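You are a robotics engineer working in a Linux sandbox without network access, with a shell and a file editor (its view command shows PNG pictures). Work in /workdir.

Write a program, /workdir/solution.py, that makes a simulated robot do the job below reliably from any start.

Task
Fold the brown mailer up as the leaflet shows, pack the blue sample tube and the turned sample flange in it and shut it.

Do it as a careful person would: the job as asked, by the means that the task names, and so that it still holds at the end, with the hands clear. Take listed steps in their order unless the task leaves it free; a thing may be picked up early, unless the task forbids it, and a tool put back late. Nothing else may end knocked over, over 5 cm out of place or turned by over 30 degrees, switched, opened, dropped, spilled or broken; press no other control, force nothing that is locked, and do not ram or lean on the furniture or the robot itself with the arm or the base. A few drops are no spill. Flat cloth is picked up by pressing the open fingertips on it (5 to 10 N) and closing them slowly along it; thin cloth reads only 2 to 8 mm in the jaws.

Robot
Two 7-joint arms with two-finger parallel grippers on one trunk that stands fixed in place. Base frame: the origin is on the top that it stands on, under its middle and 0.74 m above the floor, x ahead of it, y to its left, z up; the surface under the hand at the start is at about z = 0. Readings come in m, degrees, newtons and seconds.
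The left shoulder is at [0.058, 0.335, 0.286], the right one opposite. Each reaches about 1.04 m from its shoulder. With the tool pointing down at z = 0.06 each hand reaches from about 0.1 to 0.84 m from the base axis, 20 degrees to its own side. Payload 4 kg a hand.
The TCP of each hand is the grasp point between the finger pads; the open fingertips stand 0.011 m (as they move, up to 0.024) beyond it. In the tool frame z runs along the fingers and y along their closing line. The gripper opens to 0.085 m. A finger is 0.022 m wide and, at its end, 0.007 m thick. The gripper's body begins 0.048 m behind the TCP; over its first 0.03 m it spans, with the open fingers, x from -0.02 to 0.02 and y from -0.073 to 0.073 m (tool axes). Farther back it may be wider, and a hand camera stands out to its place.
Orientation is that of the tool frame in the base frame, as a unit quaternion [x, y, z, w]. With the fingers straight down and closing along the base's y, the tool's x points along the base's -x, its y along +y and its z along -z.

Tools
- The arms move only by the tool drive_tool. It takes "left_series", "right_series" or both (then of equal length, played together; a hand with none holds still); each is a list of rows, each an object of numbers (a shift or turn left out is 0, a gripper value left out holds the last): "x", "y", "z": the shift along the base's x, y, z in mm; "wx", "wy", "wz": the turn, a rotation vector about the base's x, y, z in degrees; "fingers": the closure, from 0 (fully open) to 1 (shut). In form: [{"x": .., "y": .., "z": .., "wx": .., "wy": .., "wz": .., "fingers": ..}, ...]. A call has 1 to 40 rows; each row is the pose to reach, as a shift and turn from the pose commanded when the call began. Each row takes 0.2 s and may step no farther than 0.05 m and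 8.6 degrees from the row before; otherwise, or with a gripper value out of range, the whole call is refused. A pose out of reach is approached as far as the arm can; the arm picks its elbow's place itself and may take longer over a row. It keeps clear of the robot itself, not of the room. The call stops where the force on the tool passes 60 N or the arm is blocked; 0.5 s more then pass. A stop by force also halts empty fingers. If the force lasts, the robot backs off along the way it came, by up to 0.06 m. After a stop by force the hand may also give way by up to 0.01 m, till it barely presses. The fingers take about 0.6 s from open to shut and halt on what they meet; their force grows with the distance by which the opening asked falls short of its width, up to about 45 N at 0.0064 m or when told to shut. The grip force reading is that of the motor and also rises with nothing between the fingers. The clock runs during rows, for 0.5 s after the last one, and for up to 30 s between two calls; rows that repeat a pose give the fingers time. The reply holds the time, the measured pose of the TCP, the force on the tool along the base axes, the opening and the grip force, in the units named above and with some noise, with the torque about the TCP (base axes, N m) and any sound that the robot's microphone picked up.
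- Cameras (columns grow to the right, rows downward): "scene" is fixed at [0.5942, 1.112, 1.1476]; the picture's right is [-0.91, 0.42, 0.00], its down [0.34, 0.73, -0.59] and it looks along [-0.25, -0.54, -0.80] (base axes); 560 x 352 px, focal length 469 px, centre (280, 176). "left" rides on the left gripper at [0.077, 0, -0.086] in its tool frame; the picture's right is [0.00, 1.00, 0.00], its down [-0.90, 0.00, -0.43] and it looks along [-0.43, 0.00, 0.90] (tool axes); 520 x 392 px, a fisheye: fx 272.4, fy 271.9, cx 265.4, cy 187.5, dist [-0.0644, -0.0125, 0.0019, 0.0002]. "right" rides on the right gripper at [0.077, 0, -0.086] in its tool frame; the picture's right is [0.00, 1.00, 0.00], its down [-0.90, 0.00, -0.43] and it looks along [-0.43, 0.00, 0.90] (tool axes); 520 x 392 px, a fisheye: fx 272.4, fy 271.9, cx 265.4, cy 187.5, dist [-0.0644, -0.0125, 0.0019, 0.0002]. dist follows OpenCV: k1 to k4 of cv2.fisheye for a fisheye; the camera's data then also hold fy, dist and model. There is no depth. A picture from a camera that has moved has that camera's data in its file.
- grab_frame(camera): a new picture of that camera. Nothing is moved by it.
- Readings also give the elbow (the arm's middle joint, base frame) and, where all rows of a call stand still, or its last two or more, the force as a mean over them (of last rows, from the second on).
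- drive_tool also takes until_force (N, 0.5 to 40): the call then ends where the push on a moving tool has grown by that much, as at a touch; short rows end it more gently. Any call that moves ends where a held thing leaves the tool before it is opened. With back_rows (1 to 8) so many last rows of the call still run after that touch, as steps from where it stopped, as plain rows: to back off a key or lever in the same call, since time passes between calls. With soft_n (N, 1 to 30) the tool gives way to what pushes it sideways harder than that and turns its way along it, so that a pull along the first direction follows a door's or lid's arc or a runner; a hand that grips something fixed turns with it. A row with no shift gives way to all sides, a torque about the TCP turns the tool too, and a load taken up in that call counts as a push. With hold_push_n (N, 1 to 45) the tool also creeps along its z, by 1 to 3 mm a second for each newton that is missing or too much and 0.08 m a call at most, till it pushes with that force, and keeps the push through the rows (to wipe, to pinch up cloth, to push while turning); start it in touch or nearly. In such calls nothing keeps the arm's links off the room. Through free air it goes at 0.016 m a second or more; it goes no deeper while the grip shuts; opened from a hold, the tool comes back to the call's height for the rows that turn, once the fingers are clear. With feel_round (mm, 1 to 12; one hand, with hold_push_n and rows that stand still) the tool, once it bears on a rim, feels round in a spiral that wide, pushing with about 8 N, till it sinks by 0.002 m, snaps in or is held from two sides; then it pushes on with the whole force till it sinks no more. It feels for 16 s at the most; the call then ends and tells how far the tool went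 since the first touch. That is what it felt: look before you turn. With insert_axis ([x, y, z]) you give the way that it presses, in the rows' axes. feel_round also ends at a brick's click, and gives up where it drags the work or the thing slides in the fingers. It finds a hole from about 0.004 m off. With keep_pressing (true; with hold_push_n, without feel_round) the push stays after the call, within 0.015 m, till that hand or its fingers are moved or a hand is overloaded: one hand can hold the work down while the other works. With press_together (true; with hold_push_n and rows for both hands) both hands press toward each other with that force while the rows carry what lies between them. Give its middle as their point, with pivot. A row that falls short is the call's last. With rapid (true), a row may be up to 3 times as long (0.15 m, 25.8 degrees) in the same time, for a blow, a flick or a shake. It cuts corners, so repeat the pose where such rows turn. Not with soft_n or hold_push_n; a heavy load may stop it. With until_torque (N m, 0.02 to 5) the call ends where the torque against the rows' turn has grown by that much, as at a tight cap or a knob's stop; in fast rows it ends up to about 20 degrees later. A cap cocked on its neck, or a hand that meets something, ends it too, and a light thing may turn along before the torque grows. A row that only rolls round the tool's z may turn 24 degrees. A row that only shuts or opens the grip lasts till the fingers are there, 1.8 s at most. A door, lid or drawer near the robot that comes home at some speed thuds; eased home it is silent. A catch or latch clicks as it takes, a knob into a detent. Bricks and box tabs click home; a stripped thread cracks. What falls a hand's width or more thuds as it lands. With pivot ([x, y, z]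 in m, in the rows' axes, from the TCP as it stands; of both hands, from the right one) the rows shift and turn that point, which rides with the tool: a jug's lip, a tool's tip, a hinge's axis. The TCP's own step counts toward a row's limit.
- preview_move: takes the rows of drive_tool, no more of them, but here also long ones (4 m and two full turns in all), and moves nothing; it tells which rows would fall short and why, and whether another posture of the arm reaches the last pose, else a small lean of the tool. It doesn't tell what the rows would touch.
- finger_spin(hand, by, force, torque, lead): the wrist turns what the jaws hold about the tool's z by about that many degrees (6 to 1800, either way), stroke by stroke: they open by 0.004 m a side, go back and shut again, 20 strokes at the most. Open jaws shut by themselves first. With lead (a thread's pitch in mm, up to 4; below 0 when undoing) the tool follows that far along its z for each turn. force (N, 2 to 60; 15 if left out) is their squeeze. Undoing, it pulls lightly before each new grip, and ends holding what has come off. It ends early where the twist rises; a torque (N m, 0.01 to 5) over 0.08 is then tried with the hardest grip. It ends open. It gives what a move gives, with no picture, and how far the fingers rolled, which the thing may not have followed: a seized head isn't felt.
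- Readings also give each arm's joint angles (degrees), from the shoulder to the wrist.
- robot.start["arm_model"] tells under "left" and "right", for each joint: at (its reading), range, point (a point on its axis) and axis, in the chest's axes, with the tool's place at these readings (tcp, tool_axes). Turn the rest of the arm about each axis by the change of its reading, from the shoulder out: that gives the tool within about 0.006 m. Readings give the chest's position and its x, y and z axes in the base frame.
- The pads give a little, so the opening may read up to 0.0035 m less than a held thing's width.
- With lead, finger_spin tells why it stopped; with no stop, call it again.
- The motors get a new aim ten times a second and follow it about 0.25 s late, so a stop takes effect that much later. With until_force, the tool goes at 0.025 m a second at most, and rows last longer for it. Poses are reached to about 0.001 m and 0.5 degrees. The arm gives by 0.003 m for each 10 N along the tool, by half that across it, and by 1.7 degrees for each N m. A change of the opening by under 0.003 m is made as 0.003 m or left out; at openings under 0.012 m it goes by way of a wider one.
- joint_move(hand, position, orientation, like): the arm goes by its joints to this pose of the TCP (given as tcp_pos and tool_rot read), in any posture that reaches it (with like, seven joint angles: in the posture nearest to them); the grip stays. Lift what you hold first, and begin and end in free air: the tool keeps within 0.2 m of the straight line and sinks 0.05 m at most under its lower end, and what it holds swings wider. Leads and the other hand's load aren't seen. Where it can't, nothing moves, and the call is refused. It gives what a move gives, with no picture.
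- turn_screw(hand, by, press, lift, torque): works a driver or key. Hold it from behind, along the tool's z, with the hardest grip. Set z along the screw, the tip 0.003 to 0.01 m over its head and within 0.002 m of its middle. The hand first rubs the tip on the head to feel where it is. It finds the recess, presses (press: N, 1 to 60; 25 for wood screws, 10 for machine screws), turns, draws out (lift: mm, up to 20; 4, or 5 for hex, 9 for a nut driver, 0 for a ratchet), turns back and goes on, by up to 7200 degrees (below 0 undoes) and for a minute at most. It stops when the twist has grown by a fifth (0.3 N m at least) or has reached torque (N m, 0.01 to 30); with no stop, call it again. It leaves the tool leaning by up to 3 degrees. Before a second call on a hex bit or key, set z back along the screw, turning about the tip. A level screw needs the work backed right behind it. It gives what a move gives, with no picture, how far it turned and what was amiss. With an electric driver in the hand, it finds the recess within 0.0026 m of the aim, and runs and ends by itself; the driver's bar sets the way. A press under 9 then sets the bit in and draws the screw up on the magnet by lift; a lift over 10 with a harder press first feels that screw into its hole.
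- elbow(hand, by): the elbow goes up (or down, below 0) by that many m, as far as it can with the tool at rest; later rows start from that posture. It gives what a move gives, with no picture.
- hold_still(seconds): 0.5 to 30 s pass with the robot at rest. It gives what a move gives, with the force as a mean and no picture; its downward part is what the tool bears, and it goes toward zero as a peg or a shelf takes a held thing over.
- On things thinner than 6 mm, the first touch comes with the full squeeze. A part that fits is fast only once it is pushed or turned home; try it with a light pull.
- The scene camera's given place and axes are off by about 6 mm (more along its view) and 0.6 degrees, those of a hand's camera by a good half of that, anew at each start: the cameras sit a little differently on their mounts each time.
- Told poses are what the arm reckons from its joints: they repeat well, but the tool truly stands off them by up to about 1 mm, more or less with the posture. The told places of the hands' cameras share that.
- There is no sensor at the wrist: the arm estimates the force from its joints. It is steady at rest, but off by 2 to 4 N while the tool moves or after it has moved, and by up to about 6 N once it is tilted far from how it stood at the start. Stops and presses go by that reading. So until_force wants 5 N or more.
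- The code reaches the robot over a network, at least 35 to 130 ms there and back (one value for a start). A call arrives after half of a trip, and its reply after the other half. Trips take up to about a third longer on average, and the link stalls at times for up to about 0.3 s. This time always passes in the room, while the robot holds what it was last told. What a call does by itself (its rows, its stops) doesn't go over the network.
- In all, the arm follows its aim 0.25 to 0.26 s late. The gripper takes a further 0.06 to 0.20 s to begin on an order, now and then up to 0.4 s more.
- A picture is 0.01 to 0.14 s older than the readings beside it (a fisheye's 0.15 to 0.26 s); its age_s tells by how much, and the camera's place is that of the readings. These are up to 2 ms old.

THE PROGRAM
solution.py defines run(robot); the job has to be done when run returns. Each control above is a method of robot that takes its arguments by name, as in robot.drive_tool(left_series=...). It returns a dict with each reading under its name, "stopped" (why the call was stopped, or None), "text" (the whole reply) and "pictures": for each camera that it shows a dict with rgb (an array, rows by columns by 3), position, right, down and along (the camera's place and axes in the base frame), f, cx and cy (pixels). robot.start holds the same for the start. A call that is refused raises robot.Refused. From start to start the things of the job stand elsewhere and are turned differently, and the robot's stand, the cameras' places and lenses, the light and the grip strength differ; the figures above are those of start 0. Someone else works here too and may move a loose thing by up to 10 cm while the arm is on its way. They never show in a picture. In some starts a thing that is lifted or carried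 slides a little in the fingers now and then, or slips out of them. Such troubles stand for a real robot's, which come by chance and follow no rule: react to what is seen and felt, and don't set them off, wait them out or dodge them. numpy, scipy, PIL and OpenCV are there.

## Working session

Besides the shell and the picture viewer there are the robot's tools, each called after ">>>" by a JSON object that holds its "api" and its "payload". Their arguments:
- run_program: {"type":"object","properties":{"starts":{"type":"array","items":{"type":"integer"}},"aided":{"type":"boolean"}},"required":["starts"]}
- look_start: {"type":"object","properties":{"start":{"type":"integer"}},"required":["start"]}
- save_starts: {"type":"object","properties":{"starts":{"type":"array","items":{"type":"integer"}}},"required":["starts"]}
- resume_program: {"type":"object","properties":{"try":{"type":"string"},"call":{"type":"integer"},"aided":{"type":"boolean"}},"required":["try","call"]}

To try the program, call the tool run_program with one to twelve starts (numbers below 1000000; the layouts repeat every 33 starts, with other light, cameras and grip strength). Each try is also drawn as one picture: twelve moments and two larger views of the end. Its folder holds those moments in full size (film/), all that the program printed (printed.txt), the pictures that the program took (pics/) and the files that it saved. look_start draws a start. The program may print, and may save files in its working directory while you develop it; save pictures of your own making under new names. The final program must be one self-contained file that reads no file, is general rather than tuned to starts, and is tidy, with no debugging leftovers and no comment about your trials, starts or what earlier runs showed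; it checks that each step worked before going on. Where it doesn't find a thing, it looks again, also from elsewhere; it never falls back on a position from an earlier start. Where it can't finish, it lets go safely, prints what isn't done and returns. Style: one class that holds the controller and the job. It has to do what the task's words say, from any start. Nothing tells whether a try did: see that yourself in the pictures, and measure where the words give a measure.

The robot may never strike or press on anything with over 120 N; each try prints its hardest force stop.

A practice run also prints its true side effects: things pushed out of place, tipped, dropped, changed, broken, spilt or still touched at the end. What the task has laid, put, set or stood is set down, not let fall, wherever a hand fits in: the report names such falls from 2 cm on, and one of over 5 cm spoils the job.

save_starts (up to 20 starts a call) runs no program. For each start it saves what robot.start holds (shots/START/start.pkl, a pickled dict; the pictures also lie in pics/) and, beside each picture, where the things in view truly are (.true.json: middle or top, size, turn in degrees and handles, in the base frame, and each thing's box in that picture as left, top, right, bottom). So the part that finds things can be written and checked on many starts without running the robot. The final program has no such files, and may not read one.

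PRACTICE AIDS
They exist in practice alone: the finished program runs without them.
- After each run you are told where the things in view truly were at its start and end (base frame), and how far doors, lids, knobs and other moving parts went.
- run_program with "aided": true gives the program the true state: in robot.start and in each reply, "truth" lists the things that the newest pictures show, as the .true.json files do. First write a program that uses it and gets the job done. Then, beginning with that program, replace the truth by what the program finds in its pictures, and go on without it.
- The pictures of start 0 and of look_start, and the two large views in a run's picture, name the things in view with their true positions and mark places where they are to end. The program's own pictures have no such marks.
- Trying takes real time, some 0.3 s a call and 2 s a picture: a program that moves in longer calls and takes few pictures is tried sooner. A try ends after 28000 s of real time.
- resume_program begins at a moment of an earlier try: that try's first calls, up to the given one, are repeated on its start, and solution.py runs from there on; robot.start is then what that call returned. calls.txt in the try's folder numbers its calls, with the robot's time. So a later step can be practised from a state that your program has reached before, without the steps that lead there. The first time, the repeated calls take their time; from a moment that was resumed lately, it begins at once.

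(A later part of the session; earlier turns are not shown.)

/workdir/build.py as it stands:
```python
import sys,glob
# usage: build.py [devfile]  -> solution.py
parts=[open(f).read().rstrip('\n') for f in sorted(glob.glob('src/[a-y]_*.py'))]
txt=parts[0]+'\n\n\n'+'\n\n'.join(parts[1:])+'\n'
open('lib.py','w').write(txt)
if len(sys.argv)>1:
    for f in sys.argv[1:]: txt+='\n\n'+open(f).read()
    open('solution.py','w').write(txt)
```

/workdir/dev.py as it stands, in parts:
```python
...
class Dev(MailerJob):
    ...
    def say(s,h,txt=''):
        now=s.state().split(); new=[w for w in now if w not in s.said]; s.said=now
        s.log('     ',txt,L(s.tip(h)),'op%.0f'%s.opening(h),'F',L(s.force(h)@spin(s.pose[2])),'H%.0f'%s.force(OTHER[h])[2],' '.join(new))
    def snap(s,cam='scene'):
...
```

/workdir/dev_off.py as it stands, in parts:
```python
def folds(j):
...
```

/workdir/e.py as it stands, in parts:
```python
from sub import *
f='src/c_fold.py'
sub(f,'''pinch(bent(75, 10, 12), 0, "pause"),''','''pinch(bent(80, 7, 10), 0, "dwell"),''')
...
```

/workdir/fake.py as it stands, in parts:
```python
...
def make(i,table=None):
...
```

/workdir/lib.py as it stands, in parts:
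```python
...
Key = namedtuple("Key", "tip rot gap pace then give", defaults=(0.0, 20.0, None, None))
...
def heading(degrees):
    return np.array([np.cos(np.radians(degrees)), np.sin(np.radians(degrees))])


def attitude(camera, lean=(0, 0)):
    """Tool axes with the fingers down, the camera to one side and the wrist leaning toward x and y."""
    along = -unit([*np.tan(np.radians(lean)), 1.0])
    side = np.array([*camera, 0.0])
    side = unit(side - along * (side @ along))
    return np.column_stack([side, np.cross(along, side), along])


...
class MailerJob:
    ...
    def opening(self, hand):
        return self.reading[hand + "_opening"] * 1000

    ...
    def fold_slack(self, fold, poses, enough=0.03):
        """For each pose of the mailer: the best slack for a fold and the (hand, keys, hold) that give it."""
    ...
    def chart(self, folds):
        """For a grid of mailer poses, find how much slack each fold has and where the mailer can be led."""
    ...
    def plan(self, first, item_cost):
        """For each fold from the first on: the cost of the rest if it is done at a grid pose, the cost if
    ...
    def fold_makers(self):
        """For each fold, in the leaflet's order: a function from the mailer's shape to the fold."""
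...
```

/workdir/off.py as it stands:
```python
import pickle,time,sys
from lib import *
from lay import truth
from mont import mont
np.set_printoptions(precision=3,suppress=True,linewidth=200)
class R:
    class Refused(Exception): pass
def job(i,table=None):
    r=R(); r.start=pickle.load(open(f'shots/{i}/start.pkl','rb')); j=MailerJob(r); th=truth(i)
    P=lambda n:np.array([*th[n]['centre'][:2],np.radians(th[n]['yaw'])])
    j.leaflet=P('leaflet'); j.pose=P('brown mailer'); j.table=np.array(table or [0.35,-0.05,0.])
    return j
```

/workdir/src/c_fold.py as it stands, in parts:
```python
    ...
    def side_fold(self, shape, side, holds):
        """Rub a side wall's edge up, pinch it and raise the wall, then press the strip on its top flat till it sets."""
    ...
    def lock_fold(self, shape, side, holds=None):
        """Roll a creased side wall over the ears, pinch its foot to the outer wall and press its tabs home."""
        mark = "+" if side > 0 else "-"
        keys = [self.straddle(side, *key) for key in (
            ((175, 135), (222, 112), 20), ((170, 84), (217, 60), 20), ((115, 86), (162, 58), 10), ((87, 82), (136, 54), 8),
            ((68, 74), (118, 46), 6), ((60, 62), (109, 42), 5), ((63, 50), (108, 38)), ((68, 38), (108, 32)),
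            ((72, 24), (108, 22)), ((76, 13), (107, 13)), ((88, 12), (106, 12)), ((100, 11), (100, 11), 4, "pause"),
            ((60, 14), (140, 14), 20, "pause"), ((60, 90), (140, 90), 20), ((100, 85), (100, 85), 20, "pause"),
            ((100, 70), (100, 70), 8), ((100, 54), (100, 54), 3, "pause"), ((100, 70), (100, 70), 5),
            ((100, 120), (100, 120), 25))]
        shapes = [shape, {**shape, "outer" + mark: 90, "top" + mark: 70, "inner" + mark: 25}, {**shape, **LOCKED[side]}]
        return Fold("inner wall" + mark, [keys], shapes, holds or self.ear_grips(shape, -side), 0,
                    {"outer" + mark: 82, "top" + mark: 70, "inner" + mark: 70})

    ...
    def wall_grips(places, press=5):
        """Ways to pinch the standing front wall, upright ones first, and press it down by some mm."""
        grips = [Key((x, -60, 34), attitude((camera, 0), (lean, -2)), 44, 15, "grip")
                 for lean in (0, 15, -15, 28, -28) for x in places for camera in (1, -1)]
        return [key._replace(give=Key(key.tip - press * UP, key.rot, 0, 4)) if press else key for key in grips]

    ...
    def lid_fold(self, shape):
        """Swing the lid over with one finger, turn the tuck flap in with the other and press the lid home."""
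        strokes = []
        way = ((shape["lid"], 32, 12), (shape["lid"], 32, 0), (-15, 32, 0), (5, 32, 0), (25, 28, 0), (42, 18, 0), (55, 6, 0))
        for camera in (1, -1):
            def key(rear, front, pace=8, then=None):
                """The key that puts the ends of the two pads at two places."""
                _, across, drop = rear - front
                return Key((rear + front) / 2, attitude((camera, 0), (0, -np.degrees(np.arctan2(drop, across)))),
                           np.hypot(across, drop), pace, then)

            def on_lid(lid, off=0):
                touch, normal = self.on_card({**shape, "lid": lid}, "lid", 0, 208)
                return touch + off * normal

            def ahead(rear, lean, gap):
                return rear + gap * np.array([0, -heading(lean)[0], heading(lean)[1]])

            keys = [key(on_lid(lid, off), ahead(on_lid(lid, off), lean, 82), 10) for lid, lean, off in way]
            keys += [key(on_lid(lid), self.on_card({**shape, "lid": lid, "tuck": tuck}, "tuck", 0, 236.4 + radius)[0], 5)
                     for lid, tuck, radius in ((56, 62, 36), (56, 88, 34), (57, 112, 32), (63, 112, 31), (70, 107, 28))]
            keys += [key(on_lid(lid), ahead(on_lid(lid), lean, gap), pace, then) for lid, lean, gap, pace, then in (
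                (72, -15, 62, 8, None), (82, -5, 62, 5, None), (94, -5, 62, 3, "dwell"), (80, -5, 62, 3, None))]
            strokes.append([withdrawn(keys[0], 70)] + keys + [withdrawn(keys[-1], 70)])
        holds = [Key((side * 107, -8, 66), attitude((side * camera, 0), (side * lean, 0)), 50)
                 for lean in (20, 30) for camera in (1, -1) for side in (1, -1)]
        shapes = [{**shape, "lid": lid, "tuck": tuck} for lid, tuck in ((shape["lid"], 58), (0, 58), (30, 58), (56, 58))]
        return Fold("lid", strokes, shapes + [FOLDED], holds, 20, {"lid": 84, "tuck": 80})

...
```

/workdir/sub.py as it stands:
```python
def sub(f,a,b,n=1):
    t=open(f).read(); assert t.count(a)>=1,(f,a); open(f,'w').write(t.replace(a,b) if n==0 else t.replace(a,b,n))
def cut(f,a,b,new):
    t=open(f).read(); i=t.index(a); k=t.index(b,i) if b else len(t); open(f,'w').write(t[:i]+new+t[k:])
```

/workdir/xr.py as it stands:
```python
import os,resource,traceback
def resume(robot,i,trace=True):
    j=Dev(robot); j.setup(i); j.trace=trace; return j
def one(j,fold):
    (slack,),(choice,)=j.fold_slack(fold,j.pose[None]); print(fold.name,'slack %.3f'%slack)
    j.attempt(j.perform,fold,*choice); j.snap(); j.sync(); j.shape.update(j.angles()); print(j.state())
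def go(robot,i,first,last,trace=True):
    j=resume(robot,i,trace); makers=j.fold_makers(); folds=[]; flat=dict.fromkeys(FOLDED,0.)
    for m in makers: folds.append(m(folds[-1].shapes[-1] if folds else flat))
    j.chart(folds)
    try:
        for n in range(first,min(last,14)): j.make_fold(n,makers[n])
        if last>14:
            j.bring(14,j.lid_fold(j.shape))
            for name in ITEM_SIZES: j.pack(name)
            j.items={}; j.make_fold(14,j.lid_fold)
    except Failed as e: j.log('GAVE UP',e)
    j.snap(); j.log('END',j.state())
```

```bash
cd /workdir/runs; for s in 17 25 28 31; do echo == $s; awk '/INNER WALL-/{c++} c==1' 058_start$s/steps.txt | head -21 | grep -E "INNER|k(6|8|9|10|11|12|13|16)\[|!!"| cut -c1-200; done;  for s in 0 17 25; do echo == $s; awk '/INNER WALL\+/{c++} c==1' 058_start$s/steps.txt | head -21 | grep -E "INNER|k(6|8|9|10|11|12|13|16)\[|!!"| cut -c1-200; done
```

```text
== 17
464 t817 INNER WALL- right [0.359 0.29  1.553] slack 0.030 k -198,-2,124 hold 102,37,31 0,-98,-19 0,19,-98
476 t836       k6[-86,-2,44] -85,-1,45 op47 F 2,1,0 H13 be-=89 o-=89 t-=76 i-=38
478 t838       k8[-90,-2,23] -90,-1,23 op36 F 2,2,0 H12 b=85 be-=90 o-=89 t-=93 i-=57
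479 t840       k9[-92,-2,13] -92,-2,14 op32 F 3,1,1 H12 fe-=90 i-=65
480 t841       k10[-97,-2,12] -95,-2,14 op21 F 5,0,3 H12 [0.357 fe-=89 be-=89 be+=89 t-=82 i-=86
481 t842       k11[-100,-2,11] -100,-3,14 op10 F 3,0,5 H12 88.0 fe-=90 be-=90 o-=90 t-=71 i-=109 o+=0
482 t843       k12[-100,-2,14] -100,-2,14 op80 F 0,2,1 H12 t-=75 i-=104
483 t845       k13[-100,-2,90] -100,-2,91 op80 F 0,2,-1 H12 t-=76
486 t848    !! heard: click, click
486 t848       k16[-100,-2,54] -98,-1,65 op0 F -4,6,16 H11 t-=86 i-=93
== 25
414 t751 INNER WALL- left [ 0.365  0.349 -2.269] slack 0.030 k -198,-2,124 hold 102,37,30 0,-100,1 0,-1,-100
427 t773       k6[-86,-2,44] -86,-1,44 op47 F 3,2,1 H7 fe-=89 be-=89 be+=89 o-=89 t-=80 i-=34
429 t775       k8[-90,-2,23] -89,-2,24 op37 F 4,1,4 H6 o-=89 t-=94 i-=54
430 t776       k9[-91,-2,13] -91,-2,14 op32 F 4,-1,1 H6 fe-=89 be-=89 i-=64
431 t778       k10[-97,-2,12] -96,-1,13 op20 F 6,1,4 H6 [0.367 t-=81 i-=88
432 t779       k11[-100,-2,11] -101,-1,13 op10 F 3,1,5 H6 [0.366 fe-=90 be-=90 o-=90 t-=73 i-=108
433 t781       k12[-100,-2,14] -100,-2,14 op80 F 2,1,1 H6 t-=76 i-=103
434 t782       k13[-100,-2,90] -100,-2,90 op80 F 3,-1,0 H6 
437 t786    !! heard: click, click
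437 t786       k16[-100,-2,54] -100,-1,65 op0 F 7,-3,26 H6 [0.367 t-=89 i-=90
== 28
433 t745 INNER WALL- left [ 0.356  0.346 -2.269] slack 0.030 k -198,-2,124 hold 102,38,31 0,-100,3 0,-3,-100
446 t764       k6[-86,-2,44] -86,-2,45 op47 F -1,1,5 H10 b=83 t-=70 i-=45
448 t766       k8[-90,-2,23] -89,-2,23 op36 F 0,0,2 H10 t1] t-=75 i-=74
449 t767       k9[-91,-2,13] -91,-2,14 op31 F 0,0,2 H10 t-=76 i-=82
450 t768       k10[-97,-2,12] -96,-2,13 op19 F 2,-1,4 H10 0.346 t0] fe-=89 be-=89 o-=89 t-=77 i-=93
451 t769       k11[-100,-2,11] -101,-2,13 op10 F 1,-2,5 H8 0.345 fe-=90 be-=90 o-=90 t-=69 i-=111
452 t770       k12[-100,-2,14] -100,-2,15 op81 F -1,-1,1 H9 b=82 fe-=89 be-=89 o-=87 t-=58 i-=83
453 t772       k13[-100,-2,90] -100,-2,90 op81 F -1,1,2 H10 [0.362 0.347 -134.0 be-=85 be+=86 o-=54 t-=42 i-=58 o+=1
455 t774    !! stopped in row 2 (left hand): the held thing left the tool; the commanded pose is now the measured one
457 t777       k16[-100,-2,54] -104,-2,67 op0 F -1,-3,31 H8 0.346 b=83 be-=77 be+=85 o-=31 t-=48 i-=75
== 31
447 t779 INNER WALL- left [ 0.333  0.307 -2.269] slack 0.027 k -198,-2,124 hold 102,38,31 0,-100,3 0,-3,-100
460 t799       k6[-86,-2,44] -86,-2,44 op47 F 0,-2,5 H8 t-=69 i-=47
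462 t802       k8[-90,-2,23] -89,-1,23 op36 F 2,1,4 H8 t1] t-=72 i-=77
463 t803       k9[-91,-2,13] -91,-2,13 op32 F 1,0,3 H8 [0.335 -132.0 i-=85
464 t804       k10[-97,-2,12] -97,-2,12 op18 F 0,0,3 H7 [0.334 i-=99
465 t805       k11[-100,-2,11] -101,-2,12 op10 F -2,-3,5 H8 -131.0 t0] t-=69 i-=111
466 t806       k12[-100,-2,14] -99,-2,14 op81 F 0,-1,3 H8 -132.0 b=82 fe-=89 be-=89 o-=87 t-=55 i-=84
467 t808       k13[-100,-2,90] -99,-2,91 op81 F -1,-2,4 H6 [0.337 0.311 -133.0 fe-=88 be-=85 be+=87 o-=54 t-=40 i-=58 o+=1
469 t810    !! stopped in row 2 (left hand): the held thing left the tool; the commanded pose is now the measured one
471 t812       k16[-100,-2,54] -102,-1,68 op0 F 2,-6,37 H6 b=83 be-=82 o-=42 t-=41 i-=79
== 0
526 t901 INNER WALL+ left [0.416 0.337 1.745] slack 0.030 k 198,-2,124 hold -40,-60,34 88,-2,47 47,3,-88
539 t924       k6[86,-2,44] 85,-2,45 op46 F -1,0,3 H5 o+=89 t+=93 i+=20
541 t926       k8[90,-2,23] 89,-2,23 op36 F -1,0,3 H5 0.338 fe+=89 be+=89 i+=48
542 t927       k9[92,-2,13] 91,-3,13 op31 F -2,0,3 H4 fe+=90 i+=58
543 t928       k10[97,-2,12] 96,-2,14 op21 F -1,2,6 H4 t+=83 i+=85
544 t929       k11[100,-2,11] 100,-3,14 op9 F 1,2,10 H8 0.337 be+=90 o+=90 t+=73 i+=107
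545 t930       k12[100,-2,14] 100,-2,13 op80 F 0,2,1 H5 t+=78 i+=101
546 t932       k13[100,-2,90] 99,-2,90 op80 F 0,0,0 H6 t+=79 i+=100
549 t935    !! heard: click, click
549 t935       k16[100,-2,54] 99,-3,65 op0 F 1,6,29 H5 t+=93 i+=87
== 17
569 t990 INNER WALL+ left [0.42  0.291 1.571] slack 0.030 k 198,-2,124 hold -40,-60,34 -97,1,-26 26,3,-97
583 t1015       k6[86,-2,44] 86,-2,44 op47 F -1,-1,2 H3 fe+=89 be+=89 o+=89 t+=94 i+=19
585 t1018       k8[90,-2,23] 90,-2,24 op36 F -1,-2,0 H4 0.291 i+=49
586 t1019       k9[91,-2,13] 91,-2,14 op33 F -1,-2,2 H4 i+=57
587 t1020       k10[97,-2,12] 95,-2,14 op22 F -4,-1,4 H4 t+=85 i+=81
588 t1021       k11[100,-2,11] 100,-2,14 op9 F 0,-2,12 H4 0.290 fe+=90 be+=90 o+=90 t+=71 i+=109
589 t1022       k12[100,-2,14] 100,-2,14 op80 F -1,-2,0 H4 t+=78 i+=101
590 t1023       k13[100,-2,90] 100,-1,90 op80 F -1,-1,0 H1 [0.421 t+=79 i+=100
593 t1028    !! heard: click, click
593 t1028       k16[100,-2,54] 100,-2,65 op0 F -1,2,26 H1 b=89 t+=91 i+=88
== 25
516 t920 INNER WALL+ left [0.429 0.328 1.745] slack 0.030 k 198,-2,124 hold -40,-60,34 88,-2,47 47,3,-88
529 t942       k6[86,-2,44] 85,-2,45 op47 F -1,-1,3 H7 fe+=89 be+=89 o+=89 t+=78 i+=36
531 t945       k8[90,-2,23] 89,-3,24 op36 F -3,0,2 H7 o+=89 t+=98 i+=48
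532 t946       k9[92,-2,13] 90,-2,13 op31 F -3,0,2 H7 i+=58
533 t948       k10[97,-2,12] 95,-2,12 op24 F -5,0,0 H6 0.331 fe+=90 t+=90 i+=74
534 t949       k11[100,-2,11] 98,-2,13 op17 F -4,2,6 H6 0.330 be+=90 t+=75 i+=96
535 t950       k12[100,-2,14] 100,-1,14 op80 F 0,2,-1 H7 i+=97
536 t952       k13[100,-2,90] 99,-2,90 op80 F -2,0,-2 H6 [0.429 0.331 fe+=86 be+=85 o+=52 t+=54 i+=50
539 t955       k16[100,-2,54] 99,-2,65 op0 F 0,6,27 H6 t+=57 i+=62
```

```bash
cd /workdir/runs; for s in 13 5; do echo == $s; awk '/SIDE WALL-/{c++} c==1' 058_start$s/steps.txt | head -32 | grep -vE "k(1|2|3|4|5)\[" | cut -c1-170; done; echo; grep -n "LID" -A3 058_start17/steps.txt | head -8 | cut -c1-200
```

```text
== 13
448 t778 SIDE WALL- right [ 0.386 -0.205  1.571] slack 0.024 k -258,-2,30 hold 62,-5,3 87,-50,0 0,0,-100
462 t800       k6[-221,-2,44] -223,-2,45 op0 F -5,2,2 H25 o-=-0 t-=19 i-=27
463 t802       k7[-211,-2,50] -214,-2,52 op0 F -6,2,3 H25 i-=38
464 t803       k8[-233,-2,72] -233,-2,71 op0 F 1,2,-1 H25 o-=0 t-=4 i-=13
465 t804       k9[-225,-2,72] -225,-2,73 op58 F -1,2,0 H25 
466 t805       k10[-225,-2,27] -225,-2,27 op58 F 1,1,-1 H25 
467 t806       k11[-193,-2,27] -193,-1,28 op58 F -1,2,-1 H25 o-=1 t-=8 i-=18
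468 t809       k12[-193,-2,28] -190,-2,28 op3 F 3,1,-2 H24 -0.207 o-=7 t-=14 i-=30
469 t810       k13[-183,-2,54] -180,-2,53 op3 F 5,2,-5 H24 o-=26 t-=11 i-=24
470 t812       k14[-158,-2,82] -158,-2,81 op3 F 3,2,-7 H25 -0.208 0.004 t1] o-=48 t-=9 i-=20 o+=2
471 t814       k15[-111,-2,101] -111,-2,101 op3 F 0,2,-8 H26 0.006 t2] fe-=88 be-=87 o-=83 t-=4 i-=8 o+=3
473 t823       k16[-137,-2,94] -137,-2,93 op3 F 2,0,-8 H24 0.004 fe-=85 be-=84 o-=64 t-=7 i-=17
474 t824       k17[-153,-2,86] -153,-2,87 op30 F 0,1,-2 H24 -0.209 0.002 t0] f=83 fe-=84 o-=50 i-=16 o+=1
475 t825       k18[-161,-2,131] -161,-2,131 op30 F 0,0,-2 H23 o-=45
476 t827       k19[-242,-2,121] -243,-2,121 op0 F 0,0,0 H23 
477 t828       k20[-237,-2,27] -237,-2,27 op0 F 1,1,0 H23 
478 t829       k21[-183,-2,29] -184,-2,30 op0 F 0,1,-1 H24 o-=48
479 t831       k22[-165,-2,53] -166,-2,53 op0 F 1,2,-1 H23 o-=57
480 t832       k23[-143,-2,68] -144,-2,69 op0 F 0,1,0 H24 fe-=85 o-=67 t-=8 i-=18
481 t834       k24[-119,-2,75] -119,-2,76 op0 F 0,0,-2 H23 fe-=89 be-=88 o-=85
482 t835       k25[-112,-2,71] -113,-2,72 op0 F -2,1,0 H23 f=82 fe-=94 be-=92 o-=91 t-=11 i-=19
483 t837       k26[-105,-2,68] -107,-2,71 op0 F -4,2,6 H23 fe-=127 be-=101 o-=94 t-=19 i-=23
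484 t838       k27[-97,-2,66] -98,-2,69 op0 F -3,1,7 H23 [0.387 f=74 b=69 fe-=147 be-=130 o-=101 i-=22
485 t839       k28[-96,-2,60] -97,-3,66 op0 F -3,2,10 H23 f=71 b=67 fe-=150 be-=140 o-=105 i-=20
487 t848       k29[-98,-2,73] -99,-2,74 op0 F -1,2,-2 H23 f=63 b=59 fe-=120 be-=115 o-=101 t-=10 i-=17
488 t850       k30[-128,-2,90] -129,-2,90 op0 F 1,1,-1 H23 f=68 b=60 fe-=87 be-=84 o-=78 t-=8 i-=16
489 t851       k31[-183,-2,82] -183,-2,81 op0 F 0,2,-2 H23 o-=62 t-=7
== 5
397 t687 SIDE WALL- left [ 0.366  0.36  -2.269] slack 0.023 k -258,-2,30 hold 45,-5,3 84,48,-26 -22,-13,-97
412 t707       k6[-221,-2,44] -223,-3,47 op0 F -2,-1,1 H23 o-=0 t-=27 i-=20
413 t708       k7[-211,-2,50] -212,-3,53 op0 F -1,-1,3 H23 o-=1 t-=33 i-=26
414 t709       k8[-233,-2,72] -232,-3,72 op0 F 0,1,1 H23 o-=0 t-=11 i-=8
415 t710       k9[-225,-2,72] -224,-2,73 op58 F 1,0,2 H23 
416 t712       k10[-225,-2,27] -224,-3,28 op58 F 2,1,2 H23 
417 t713       k11[-193,-2,27] -192,-3,28 op59 F 1,1,2 H23 o-=1 t-=15 i-=11
418 t716       k12[-193,-2,28] -190,-2,28 op3 F 4,1,0 H23 [0.367 0.362 o-=6 t-=25 i-=21
419 t717       k13[-183,-2,54] -179,-3,53 op3 F 7,0,-4 H22 o-=26 t-=20 i-=16
420 t719       k14[-158,-2,82] -155,-3,81 op3 F 2,1,-6 H24 0.004 t1] f=87 o-=49 t-=16 i-=12 o+=2
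421 t721       k15[-111,-2,101] -111,-3,102 op3 F 0,1,-7 H26 0.006 t3] f=86 fe-=88 be-=87 o-=82 t-=8 i-=4 o+=3
423 t730       k16[-137,-2,94] -136,-3,94 op3 F 4,-1,-6 H25 0.005 t2] fe-=86 be-=86 o-=64 t-=13 i-=11
424 t731       k17[-153,-2,87] -152,-2,88 op30 F 0,0,0 H23 0.002 t0] b=71 fe-=84 o-=50 i-=10 o+=1
425 t732       k18[-161,-2,131] -160,-3,131 op30 F 0,0,-1 H23 o-=45 i-=9
426 t734       k19[-242,-2,121] -243,-3,122 op0 F -1,1,1 H23 
427 t735       k20[-237,-2,27] -237,-3,29 op0 F 0,0,3 H23 
428 t736       k21[-183,-2,29] -182,-3,31 op0 F 1,-1,3 H23 o-=48 t-=14 i-=10
429 t738       k22[-165,-2,53] -164,-3,53 op0 F 1,1,1 H23 o-=56
430 t740       k23[-143,-2,68] -143,-3,69 op0 F 0,-1,1 H23 f=85 fe-=86 o-=67 t-=16 i-=11
431 t741       k24[-119,-2,75] -118,-2,76 op0 F 1,0,0 H23 fe-=89 be-=88 o-=85
432 t743       k25[-112,-2,71] -113,-2,72 op0 F -1,2,0 H23 fe-=90 be-=92 o-=90 t-=17
433 t744       k26[-105,-2,68] -108,-3,71 op0 F -4,-3,4 H23 fe-=110 be-=96 o-=92 t-=29 i-=13
434 t745       k27[-97,-2,66] -104,-2,70 op0 F -10,-3,5 H23 b=72 fe-=149 be-=102 o-=94 t-=35 i-=14
435 t747       k28[-96,-2,60] -103,-2,68 op0 F -7,-4,14 H23 fe-=148 be-=106 t-=52 i-=12
437 t756       k29[-98,-2,73] -99,-3,74 op0 F -4,1,1 H23 fe-=112 be-=99 o-=92 t-=46 i-=11
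438 t757       k30[-128,-2,90] -128,-2,90 op0 F 1,0,0 H23 fe-=88 be-=86 o-=68 t-=34 i-=10
439 t758       k31[-183,-2,82] -183,-3,82 op0 F 1,-1,1 H23 o-=53 t-=31 i-=9

295:768 t1325 LID left [0.31  0.257 2.409] slack 0.021 k 0,123,208 hold -107,-8,66 -87,0,-50 50,0,-87
296-773 t1333 TROUBLE the right hand finds nothing to press on None
297-782 t1345   at 0,0,0 
298:782 t1345 LID left [0.31  0.257 2.409] slack 0.021 k 0,123,208 hold -107,-8,66 -87,0,-50 50,0,-87
299-787 t1352 TROUBLE the right hand finds nothing to press on None
300-796 t1363   at 0,0,0 
301:796 t1363 LID left [0.31  0.257 2.409] slack 0.021 k 0,123,208 hold -107,-8,66 -87,0,-50 50,0,-87
302-803 t1372 TROUBLE the right hand finds nothing to press on None
```

```bash
cd /workdir; cat t18.py; echo ------; cat t9.py; echo -----; cat fake.py | head -70; sed -n '/^76[89] \|^77[0-3] /,+2p' runs/058_start17/log.txt | cut -c1-150 | head -24
```

```text
from fake import *
for i in (2,0):
    j=make(i); f0=j.front_fold(j.shape); j.chart([f0]); f=j.back_fold(f0.shapes[-1])
    near=j.card_slack(j.grid,f.shapes)>0.003; G=j.grid[near]; print('card ok',near.sum())
    def cnt(strokes,lab,holds=None):
        g=f._replace(strokes=strokes,holds=holds or f.holds); s=j.fold_slack(g,G)[0]; print(i,lab,(s>0.003).sum(),(s>0.015).sum(),(s>0.022).sum(), [ (len(h),max([c for _,c in h],default=0).round(3)) for h in j.usable_holds(g)])
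    K=f.strokes; n=[k for k,key in enumerate(K[0]) if key.then=='pause'][0]+2
    cnt(K,'all'); cnt([k[:9] for k in K],'rub'); cnt([k[:n] for k in K],'rub+pull'); cnt([k[n:] for k in K],'overbend')
    side=[k[:n]+[q._replace(rot=attitude((c,0),(0,30))) for q in k[n:]] for k,c in zip(K,(1,-1))]
    cnt(side,'sideways'); cnt(side+K,'both')
    H=f.holds+[Key((x,-25,CARD),attitude((0,-1),(l,-15)),44) for x,l in ((35,20),(-35,-20),(35,-20),(-35,20))]
    cnt(side+K,'both+leaning holds',H)
    H2=H+[Key((x,-14,CARD),attitude((c,0),(0,-22)),44) for x in (0,) for c in (1,-1)]
    cnt(side+K,'both+sideways holds',H2)
------
from fake import *
i=int(sys.argv[1]); j=make(i); folds=[]
for m in j.fold_makers(): folds.append(m(folds[-1].shapes[-1] if folds else j.shape))
j.chart(folds); P=j.plan(0,ITEM_COST); ims=[]
def draw(val,lab):
    im=cv2.resize(val[::-1,::-1],None,fx=8,fy=8,interpolation=0); im=cv2.applyColorMap(np.clip(im,0,255).astype(np.uint8),cv2.COLORMAP_JET)
    Q=lambda p:tuple((np.array([22.5,12.5])*8-local(j.table,np.array([p[0],p[1],0]))[1::-1]/0.03*8).astype(int).tolist())
    for p in (*j.shoulder.values(),(0,0)): cv2.circle(im,Q(p),15,(255,255,255))
    cv2.polylines(im,[np.array([Q(p) for p in placed(j.leaflet,box_rim(.21,.0965,0,.02))])],True,(255,255,255))
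    for p in placed(j.pose,card_points({},20,False)): cv2.circle(im,Q(p),1,(200,200,200))
    return im
for f,s,p in zip(folds,j.stages,P):
    print(f.name,'cells>3mm',(s.slack>0.003).sum(),'>15',(s.slack>0.015).sum(),'>25',(s.slack>0.025).sum(),'free',(s.free>0.008).sum(),'here finite',np.isfinite(p.here).sum(),'min %.0f'%p.here.min(),'moved finite',np.isfinite(p.moved).sum())
    n=(s.slack.reshape(GRID)>0.008).sum(-1); ims.append(draw(np.where(n>0,60+n*10,0).astype(float),f.name))
mont(ims,4,'v/m.png',1,[f.name for f in folds]); print(P[0].moved[j.cell(j.pose)],j.card_slack(j.pose[None],[{}]))
-----
"""kinematic stand-in for offline planning tests"""
from off import *
from kin import Arm
class Fake:
    class Refused(Exception): pass
    def __init__(s,i):
        s.start=pickle.load(open(f'shots/{i}/start.pkl','rb')); st=s.start
        s.arm={h:Arm(st['arm_model'][h],np.array(st['chest position'])) for h in HANDS}
        s.q={h:np.radians(st[h+'_joint angles']) for h in HANDS}
        s.cmd={h:(np.array(st[h+'_tcp_pos']),Rotation.from_quat(st[h+'_tool_rot']).as_matrix()) for h in HANDS}
        s.gap={h:85. for h in HANDS}; s.t=0; s.width=0; s.worst=0; s.job=None; s.warn=[]
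    def ik(s,h,p,R,n=3):
        a=s.arm[h]; q=s.q[h]
        for _ in range(n):
            x,Q,P,A=a.fk(q); e=np.r_[p-x,Rotation.from_matrix(R@Q.T).as_rotvec()]; J=np.r_[np.cross(A,x-P).T,A.T]
            q=q+J.T@np.linalg.solve(J@J.T+1e-6*np.eye(6),e)
        over=np.maximum(q-a.lim[:,1],a.lim[:,0]-q)
        if over.max()>0: s.warn.append((round(s.t),h,int(over.argmax())+1,round(np.degrees(over.max()))))
        s.q[h]=q
    def reply(s):
        r={'clock':s.t,'stopped':None,'text':''}
        for h in HANDS:
            p,R=s.cmd[h]; deep=max(0,0.002+0.011*abs(R[2,0])-(p+R[:,2]*tip_reach(s.gap[h])/1000)[2])
            r[h+'_tcp_pos']=p+max(deep-0.005,0)*UP; r[h+'_tool_rot']=Rotation.from_matrix(R).as_quat(); r[h+'_wrist_force']=[0,0,3000*deep]
            r[h+'_opening']=max(s.gap[h],s.width)/1000; r[h+'_finger_force']=20.; r[h+'_joint angles']=np.degrees(s.q[h]); r[h+'_elbow']=s.arm[h].fk(s.q[h])[2][3]
        return r
    def drive_tool(s,**kw):
        for h in HANDS:
            rows=kw.get(h+'_series')
            if not rows: continue
            assert 1<=len(rows)<=40; p0,R0=s.cmd[h]
            for r in rows:
                p=p0+np.array([r['x'],r['y'],r['z']])/1000; R=Rotation.from_rotvec([r['wx'],r['wy'],r['wz']],degrees=True).as_matrix()@R0
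                assert np.linalg.norm(p-s.cmd[h][0])<=0.05 and Rotation.from_matrix(R@s.cmd[h][1].T).magnitude()<=np.radians(8.6)
                s.ik(h,p,R,2); s.cmd[h]=(p,R); s.gap[h]=85*(1-r['fingers'])
            n=len(rows)
        s.t+=0.2*n+0.6; return s.reply()
    def hold_still(s,seconds): s.t+=seconds; return s.reply()
    def canon(s,h):
        a=s.job.joints(h,*s.cmd[h])[0]; side=1 if h=='left' else -1
        s.q[h]=np.array([-side*a[0],a[1],0,a[2],side*a[3],a[4],side*a[5]]); s.ik(h,*s.cmd[h])
    def elbow(s,hand,by): s.canon(hand); s.t+=1.5; return s.reply()
    def joint_move(s,hand,position,orientation,like): s.canon(hand); s.t+=6; return s.reply()
class Off(MailerJob):
    verbose=True
    def log(s,*a):
        if s.verbose: print(f't{s.robot.t:.0f} c{time.process_time():.0f}',*a,flush=True)
    def survey(s): pass
    def grab(s,c):
        if c=='scene': return None
        p,R=s.aim[c]; return {'axes':R@s.eye[c][1],'camera':c}
    def locate(s,creases=()):
        V=[]
        for _ in range(2 if creases else 1): V+=s.look(placed(s.pose,card_points(s.shape,20,False)),V)
        if not V: s.log('NO VIEW')
    def refind(s,name,near,views=()): s.items.setdefault(name,near)
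    def check_load(s,*a): pass
    def feel_edge(s,*a): pass
    def bear_on(s,hand,key,*force): s.move(hand,tool_pose(s.pose,key)[0])
    def opening(s,h): return max(3,s.gap[h])
    def back_off(s): s.log('BACK OFF'); super().back_off()
    def perform(s,f,w,k,h): s.log(f.name,w,'slack %.3f'%s.fold_slack(f,s.pose[None])[0][0]); super().perform(f,w,k,h)
    def push(s,h,k,i,w,t): s.log('push' if i is not None else 'rub',h,np.round(k.tip),w[-1]); super().push(h,k,i,w,t); s.pose=s.pose+s.random.normal(size=3)*[0.001,0.001,0.003]*len(w)*1.2
    def lead(s,w): s.log('lead',w[-1]); super().lead(w)
    def transfer(s,n,h,k,a,t): s.log('set',n,h,k.rot[:,2],t,'in' if s.in_mailer(t) else '',L(local(s.pose,t*[1,1,0])*1000),round(np.degrees(wrap(t[2]-s.pose[2])))); return super().transfer(n,h,k,a,t)
L=lambda v:','.join(str(int(x)) for x in np.round(v))
def make(i,table=None):
    import json
    table=table or json.load(open('tables.json'))[str(i)]
    r=Fake(i); j=Off(r); r.job=j; th=truth(i)
769 drive_tool t1329.6 [('right_series', 12)] stop=None
    r tip -107,-9,142 z50,0,-87 F2,0,-2 op50.3 ff0 q42,51,0,62,-31,73,-73
    [0.310 0.257 0.002 138.0 t0] f=89 b=89 lid=-35 tuck=57 fe-=90 fe+=90 be-=90 be+=90 o-=90 t-=86 i-=93 o+=90 t+=90 i+=89 w-=83 w+=87
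771 drive_tool t1331.0 [('right_series', 2)] stop=None
    r tip -106,-8,81 z50,0,-87 F3,0,-3 op50.3 ff0 q41,55,-1,66,-32,66,-69
    [0.310 0.257 0.002 138.0 t0] f=89 b=89 lid=-35 tuck=57 fe-=90 fe+=90 be-=90 be+=90 o-=90 t-=86 i-=93 o+=90 t+=90 i+=89 w-=83 w+=87
772 drive_tool t1332.2 [('right_series', 3)] stop=None
    r tip -106,-8,67 z50,0,-86 F1,0,-1 op50.3 ff0 q41,56,-1,66,-32,65,-68
    [0.310 0.257 0.002 138.0 t0] f=89 b=89 lid=-35 tuck=57 fe-=90 fe+=90 be-=90 be+=90 o-=90 t-=86 i-=93 o+=90 t+=90 i+=89 w-=83 w+=87
773 drive_tool t1333.2 [('right_series', 2)] stop=None
    r tip -108,-9,63 z50,0,-86 F1,2,1 op50.3 ff0 q41,56,-1,66,-32,65,-68
    [0.310 0.257 0.002 138.0 t0] f=89 b=89 lid=-35 tuck=57 fe-=90 fe+=90 be-=90 be+=90 o-=90 t-=86 i-=93 o+=90 t+=90 i+=89 w-=83 w+=87
```

```bash
cd /workdir; export OMP_NUM_THREADS=1; python - <<'E'
from sub import *
sub('src/c_fold.py','''Key((side * 107, -8, 66), attitude((side * camera, 0), (side * lean, 0)), 50)''','''Key((side * 103, -8, 66 - 11 * heading(lean)[1]), attitude((side * camera, 0), (side * lean, 0)), 50)''')
E
python build.py; cat > t19.py <<'E'
from fake import *
for i in map(int,sys.argv[1:]):
    j=make(i); folds=[]
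    for m in j.fold_makers(): folds.append(m(folds[-1].shapes[-1] if folds else j.shape))
    j.chart(folds); out=[]
    def rep(lab):
        P=j.plan(1,0); s=j.stages[7].slack; out.append(f"{lab}: n{(s>0.003).sum()}/{(s>0.02).sum()} cost {P[0].here.min():.0f} from7 {P[6].here.min():.0f}")
    rep('floor')
    f=j.side_fold(folds[6].shapes[-1],-1,j.wall_grips((40,65))); near=j.stages[7].free>0
    s=np.zeros(len(j.grid)); s[near]=j.fold_slack(f,j.grid[near])[0]; j.stages[7]=j.stages[7]._replace(slack=s); rep('wall')
    print(i,*out,flush=True)
E
(python t19.py 0 13 17 1 > /tmp/a.txt &  python t19.py 5 25 28 3 > /tmp/b.txt; wait; cat /tmp/a.txt /tmp/b.txt)
```

```text
0 floor: n454/212 cost 187 from7 105 wall: n191/83 cost 188 from7 104
13 floor: n580/174 cost 144 from7 74 wall: n401/147 cost 142 from7 72
17 floor: n666/220 cost 116 from7 64 wall: n402/141 cost 116 from7 63
1 floor: n619/138 cost 116 from7 65 wall: n426/122 cost 115 from7 64
5 floor: n445/218 cost 187 from7 104 wall: n190/83 cost 187 from7 103
25 floor: n516/235 cost 187 from7 107 wall: n249/103 cost 189 from7 105
28 floor: n545/270 cost 151 from7 98 wall: n275/128 cost 151 from7 97
3 floor: n463/78 cost 122 from7 68 wall: n316/67 cost 121 from7 66
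```

```bash
cd /workdir; export OMP_NUM_THREADS=1; python - <<'E'
from sub import *
sub('src/c_fold.py','''            ((72, 24), (108, 22)), ((76, 13), (107, 13)), ((88, 12), (106, 12)), ((100, 11), (100, 11), 4, "pause"),
            ((60, 14), (140, 14), 20, "pause"), ((60, 90), (140, 90), 20), ((100, 85), (100, 85), 20, "pause"),''',
'''            ((76, 26), (108, 25)), ((87, 23), (106, 23), 3), ((96.5, 23), (103.5, 23), 2, "pause"),
            ((96.5, 12), (103.5, 12), 3), ((96.5, 2), (103.5, 2), 3, "pause"), ((80, 12), (120, 12), 10, "pause"),
            ((60, 20), (140, 20), 20), ((60, 90), (140, 90), 20), ((100, 85), (100, 85), 20, "pause"),''')
sub('dev.py',"""'op%.0f'%s.opening(h),'F'""","""'op%.0f/%.0f'%(s.opening(h),s.reading[h+'_finger_force']),'F'""")
E
cat > x.py <<'E'
def run(robot):
    go(robot,5,7,9)
E
python build.py dev.py xr.py x.py
```

```text
(no output)
```

>>> {"api": "resume_program", "payload": {"try": "058_start5", "call": 397, "aided": true}}

```text
start 5: the program ran to its end; ended at 950 s after 172 calls; force stops 0; side effects: none; picture: runs/059_start5/film.png
truly, at the start (base frame, m): brown mailer middle [0.262, 0.394, 0.002], turned -149.0 degrees; blue sample tube middle [0.412, 0.588, 0.01], turned 168.0 degrees; brown mailer inside top [0.264, 0.391, 0.003], turned -149.0 degrees; turned sample flange middle [0.043, 0.151, 0.009], turned -16.0 degrees; leaflet middle [0.455, 0.012, 0.133], turned -144.0 degrees; brown mailer left inner wall middle [0.436, 0.501, 0.002], turned to 0.0 degrees (shut 90.0, open 0.0); brown mailer left front ear middle [0.323, 0.536, 0.002], turned to -0.0 degrees (shut 90.0, open 0.0); brown mailer left wall top middle [0.407, 0.483, 0.002], turned to 0.0 degrees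 (shut 90.0, open 0.0); brown mailer left outer wall middle [0.377, 0.465, 0.002], turned to -0.0 degrees (shut 90.0, open 0.0); brown mailer tuck flap middle [0.4, 0.168, 0.002], turned to -0.0 degrees (shut 90.0, open 0.0); brown mailer right lid wing middle [0.258, 0.18, 0.002], turned to 0.0 degrees (shut 90.0, open 0.0); brown mailer lid middle [0.356, 0.241, 0.002], turned to -0.0 degrees (shut 90.0, open 0.0); brown mailer left back ear middle [0.416, 0.384, 0.002], turned to 0.0 degrees (shut 90.0, open 0.0); brown mailer front wall middle [0.215, 0.471, 0.002], turned to 0.0 degrees (shut 90.0, open 0.0); brown mailer right back ear middle [0.201, 0.252, 0.002], turned to 0.0 degrees (shut 90.0, open 0.0); brown mailer left lid wing middle [0.454, 0.301, 0.002], turned to 0.0 degrees (shut 90.0, open 0.0)
truly, at the end (base frame, m): brown mailer middle [0.383, 0.356, 0.002], turned -142.0 degrees; blue sample tube middle [0.575, 0.746, 0.01], turned 0.0 degrees; brown mailer inside top [0.385, 0.352, 0.003], turned -142.0 degrees; turned sample flange middle [0.043, 0.151, 0.009], turned -16.0 degrees; brown mailer left lid wing middle [0.535, 0.347, 0.111], turned to 0.4 degrees (shut 90.0, open 0.0); brown mailer tuck flap middle [0.474, 0.238, 0.18], turned to 0.5 degrees (shut 90.0, open 0.0); brown mailer left inner wall middle [0.472, 0.425, 0.069], turned to 66.5 degrees (shut 90.0, open 0.0); brown mailer left wall top middle [0.495, 0.443, 0.054], turned to 40.6 degrees (shut 90.0, open 0.0); brown mailer left back ear middle [0.486, 0.389, 0.035], turned to 85.7 degrees (shut 90.0, open 0.0); brown mailer left outer wall middle [0.48, 0.431, 0.026], turned to 51.5 degrees (shut 90.0, open 0.0); brown mailer right lid wing middle [0.353, 0.206, 0.111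], turned to -0.2 degrees (shut 90.0, open 0.0); brown mailer left front ear middle [0.442, 0.445, 0.033], turned to 86.5 degrees (shut 90.0, open 0.0); brown mailer lid middle [0.444, 0.277, 0.111], turned to -28.9 degrees (shut 90.0, open 0.0); brown mailer back wall middle [0.421, 0.306, 0.033], turned to 83.3 degrees (shut 90.0, open 0.0); brown mailer front wall middle [0.345, 0.404, 0.033], turned to 86.5 degrees (shut 90.0, open 0.0); brown mailer right back ear middle [0.324, 0.264, 0.035], turned to 83.3 degrees (shut 90.0, open 0.0)
truly, parts that move: brown mailer left inner wall turns from 90 (shut) to 0 (open) degrees: 0 at the start, 0 to 115.3 on the way, 66.5 at the end; brown mailer left front ear turns from 90 (shut) to 0 (open) degrees: -0 at the start, -41.2 to 148.8 on the way, 86.5 at the end; brown mailer left wall top turns from 90 (shut) to 0 (open) degrees: 0 at the start, 0 to 75.6 on the way, 40.6 at the end; brown mailer left outer wall turns from 90 (shut) to 0 (open) degrees: -0 at the start, -0 to 94 on the way, 51.5 at the end; brown mailer tuck flap turns from 90 (shut) to 0 (open) degrees: -0 at the start, -34.1 to 66 on the way, 0.5 at the end; brown mailer right lid wing turns from 90 (shut) to 0 (open) degrees: 0 at the start, -0.2 to 0.5 on the way, -0.2 at the end; brown mailer lid turns from 90 (shut) to 0 (open) degrees: -0 at the start, -53.4 to 9.1 on the way, -28.9 at the end; brown mailer left back ear turns from 90 (shut) to 0 (open) degrees: 0 at the start, -42.1 to 145.6 on the way, 85.7 at the end
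```

```bash
cd /workdir; grep -vE " k(1|2|3|4|5)\[" runs/059_start5/steps.txt | head -52 | cut -c1-150
```

```text
1 t687 SIDE WALL- left [ 0.366  0.36  -2.269] slack 0.023 k -258,-2,30 hold 45,-5,3 84,48,-26 -22,-13,-97
16 t722       k6[-221,-2,44] -223,-3,46 op0/30 F -4,-2,1 H22 o-=0 t-=26 i-=20
17 t723       k7[-211,-2,50] -213,-3,51 op0/29 F -3,-1,3 H22 o-=-0 t-=33 i-=26
18 t724       k8[-233,-2,72] -232,-2,72 op0/29 F 0,1,0 H22 o-=0 t-=11 i-=8
19 t725       k9[-225,-2,72] -225,-3,73 op58/0 F 2,-1,0 H22 
20 t726       k10[-225,-2,27] -225,-2,28 op58/0 F 2,1,2 H22 
21 t729       k11[-193,-2,27] -193,-3,27 op59/0 F -1,-1,2 H22 t-=15 i-=10
22 t732       k12[-193,-2,28] -189,-2,26 op3/31 F 5,-1,1 H22 o-=5 t-=25 i-=22
23 t733       k13[-183,-2,54] -180,-2,52 op3/31 F 6,1,-3 H22 o-=25 t-=20 i-=16
24 t734       k14[-158,-2,83] -156,-3,79 op3/30 F 5,1,-5 H23 [0.367 0.003 t1] f=87 o-=48 t-=17 i-=13 o+=1
25 t737       k15[-111,-2,102] -111,-2,101 op3/31 F 0,0,-6 H24 0.006 t2] f=86 fe-=88 o-=82 t-=8 i-=5 o+=3
27 t746       k16[-137,-2,94] -136,-2,92 op3/30 F 4,0,-4 H23 0.362 0.004 fe-=86 o-=64 t-=13 i-=11 o+=2
28 t747       k17[-153,-2,87] -153,-2,86 op30/0 F 1,-1,0 H22 0.361 0.002 t0] fe-=84 o-=49 t-=14 i-=10 o+=1
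29 t748       k18[-161,-2,131] -161,-2,131 op30/0 F 2,0,-2 H22 o-=45 t-=13
30 t749       k19[-242,-2,121] -242,-2,121 op0/29 F 0,0,0 H22 
31 t751       k20[-237,-2,28] -237,-3,27 op0/30 F 2,1,2 H21 
32 t752       k21[-183,-2,30] -183,-3,29 op0/28 F -1,0,1 H22 o-=47
33 t753       k22[-165,-2,53] -166,-2,52 op0/29 F 0,0,0 H22 o-=55 t-=14
34 t755       k23[-143,-2,69] -143,-2,68 op0/29 F 2,0,0 H22 f=85 fe-=86 o-=67 t-=16 i-=11
35 t756       k24[-119,-2,76] -119,-2,75 op0/29 F -1,0,0 H22 fe-=89 be-=87 o-=84
36 t758       k25[-112,-2,71] -113,-3,71 op0/28 F -1,0,1 H22 fe-=90 be-=91 o-=90
37 t759       k26[-105,-2,68] -109,-2,70 op0/29 F -6,0,4 H22 fe-=109 be-=96 o-=92 t-=28 i-=14
38 t760       k27[-97,-2,67] -105,-2,70 op0/29 F -11,-3,4 H22 fe-=149 be-=102 o-=94 t-=34 i-=13
39 t762       k28[-96,-2,61] -103,-2,68 op0/29 F -7,-3,15 H21 fe-=148 be-=104 t-=46 i-=12
41 t770       k29[-98,-2,74] -100,-2,74 op0/28 F -3,1,1 H22 fe-=113 be-=99 o-=92 t-=45 i-=11
42 t772       k30[-128,-2,90] -128,-3,90 op0/29 F 0,0,0 H22 fe-=88 be-=86 o-=69 t-=32 i-=10
43 t773       k31[-183,-2,82] -183,-3,81 op0/29 F 2,1,1 H22 o-=53 t-=29
44 t774       k32[-198,-2,127] -198,-3,127 op0/29 F 1,-1,1 H22 
45 t776    !! stopped in row 5 (right hand): the held thing left the tool; the commanded pose is now the measured one
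54 t785   at -2,1,0 f=85 b=72 lid=-29 fe-=88 fe+=86 be-=86 be+=83 o-=52 t-=29 i-=10
54 t785 INNER WALL- left [ 0.366  0.358 -2.269] slack 0.030 k -198,-2,124 hold 102,38,31 0,-100,3 0,-3,-100
69 t812       k6[-86,-2,44] -85,-2,45 op47/0 F 0,1,4 H9 fe-=90 be-=92 t-=67 i-=48
70 t812       k7[-88,-2,35] -88,-2,36 op41/0 F 0,1,4 H9 fe-=89 be-=90 o-=89 t-=75 i-=59
71 t814       k8[-92,-2,26] -91,-1,27 op32/1 F 1,0,3 H9 0.359 be-=89 o-=88 t-=76 i-=77
72 t815       k9[-97,-2,23] -96,-2,24 op20/0 F 3,0,1 H8 0.360 be+=89 o-=89 t-=74 i-=93
73 t816       k10[-100,-2,23] -100,-2,24 op10/17 F 1,0,1 H8 -131.0 t1] fe-=90 be-=90 o-=90 t-=70 i-=111
74 t818       k11[-100,-2,12] -100,-2,23 op10/17 F 5,-4,22 H7 [0.365 t0] i-=110
75 t819       k12[-100,-2,2] -100,-1,13 op9/20 F 5,-3,25 H7 t-=72 i-=108
76 t820       k13[-100,-2,12] -100,-1,12 op41/1 F 1,-1,-1 H8 fe-=89 be-=89 o-=89 t-=62 i-=101
77 t821       k14[-100,-2,20] -100,-2,21 op81/1 F 1,-1,0 H8 0.359 o-=87 t-=56 i-=85
78 t823       k15[-100,-2,90] -100,-2,92 op81/0 F 1,0,-1 H7 [0.370 0.360 -133.0 fe-=88 be-=86 be+=86 o-=54 t-=40 i-=61 o+=1
79 t824       k16[-100,-2,85] -100,-2,85 op0/29 F 0,0,-1 H7 o-=46 t-=41 i-=62
80 t824       k17[-100,-2,70] -100,-1,71 op0/29 F 0,-1,2 H7 o-=45 t-=46 i-=72
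81 t826       k18[-100,-2,54] -102,-1,69 op0/29 F 3,-5,32 H6 be-=82 o-=44 t-=40 i-=79
82 t828       k19[-100,-2,70] -100,-2,70 op0/28 F 0,-1,0 H7 be-=86 o-=47 t-=42 i-=77
83 t829       k20[-100,-2,120] -100,-2,121 op0/29 F 1,-1,0 H7 -134.0 t-=40 i-=61
96 t846   at -4,3,-4 b=82 o-=48 t-=40 i-=61
96 t846 INNER WALL- left [ 0.371  0.359 -2.339] slack 0.030 k -198,-2,124 hold 102,33,27 0,-100,-5 0,5,-100
110 t870       k6[-85,-2,44] -85,-2,44 op47/1 F 0,-1,1 H6 be-=89 o-=83 t-=49 i-=73
111 t871       k7[-88,-2,35] -87,-1,35 op41/0 F 0,-1,0 H6 fe-=89 o-=85 t-=54 i-=82
112 t872       k8[-92,-2,26] -92,-1,26 op33/0 F 1,0,-1 H6 o-=88 t-=58 i-=95
113 t873       k9[-96,-2,23] -96,-2,23 op19/0 F 1,0,-1 H5 o-=89 t-=62 i-=106
```

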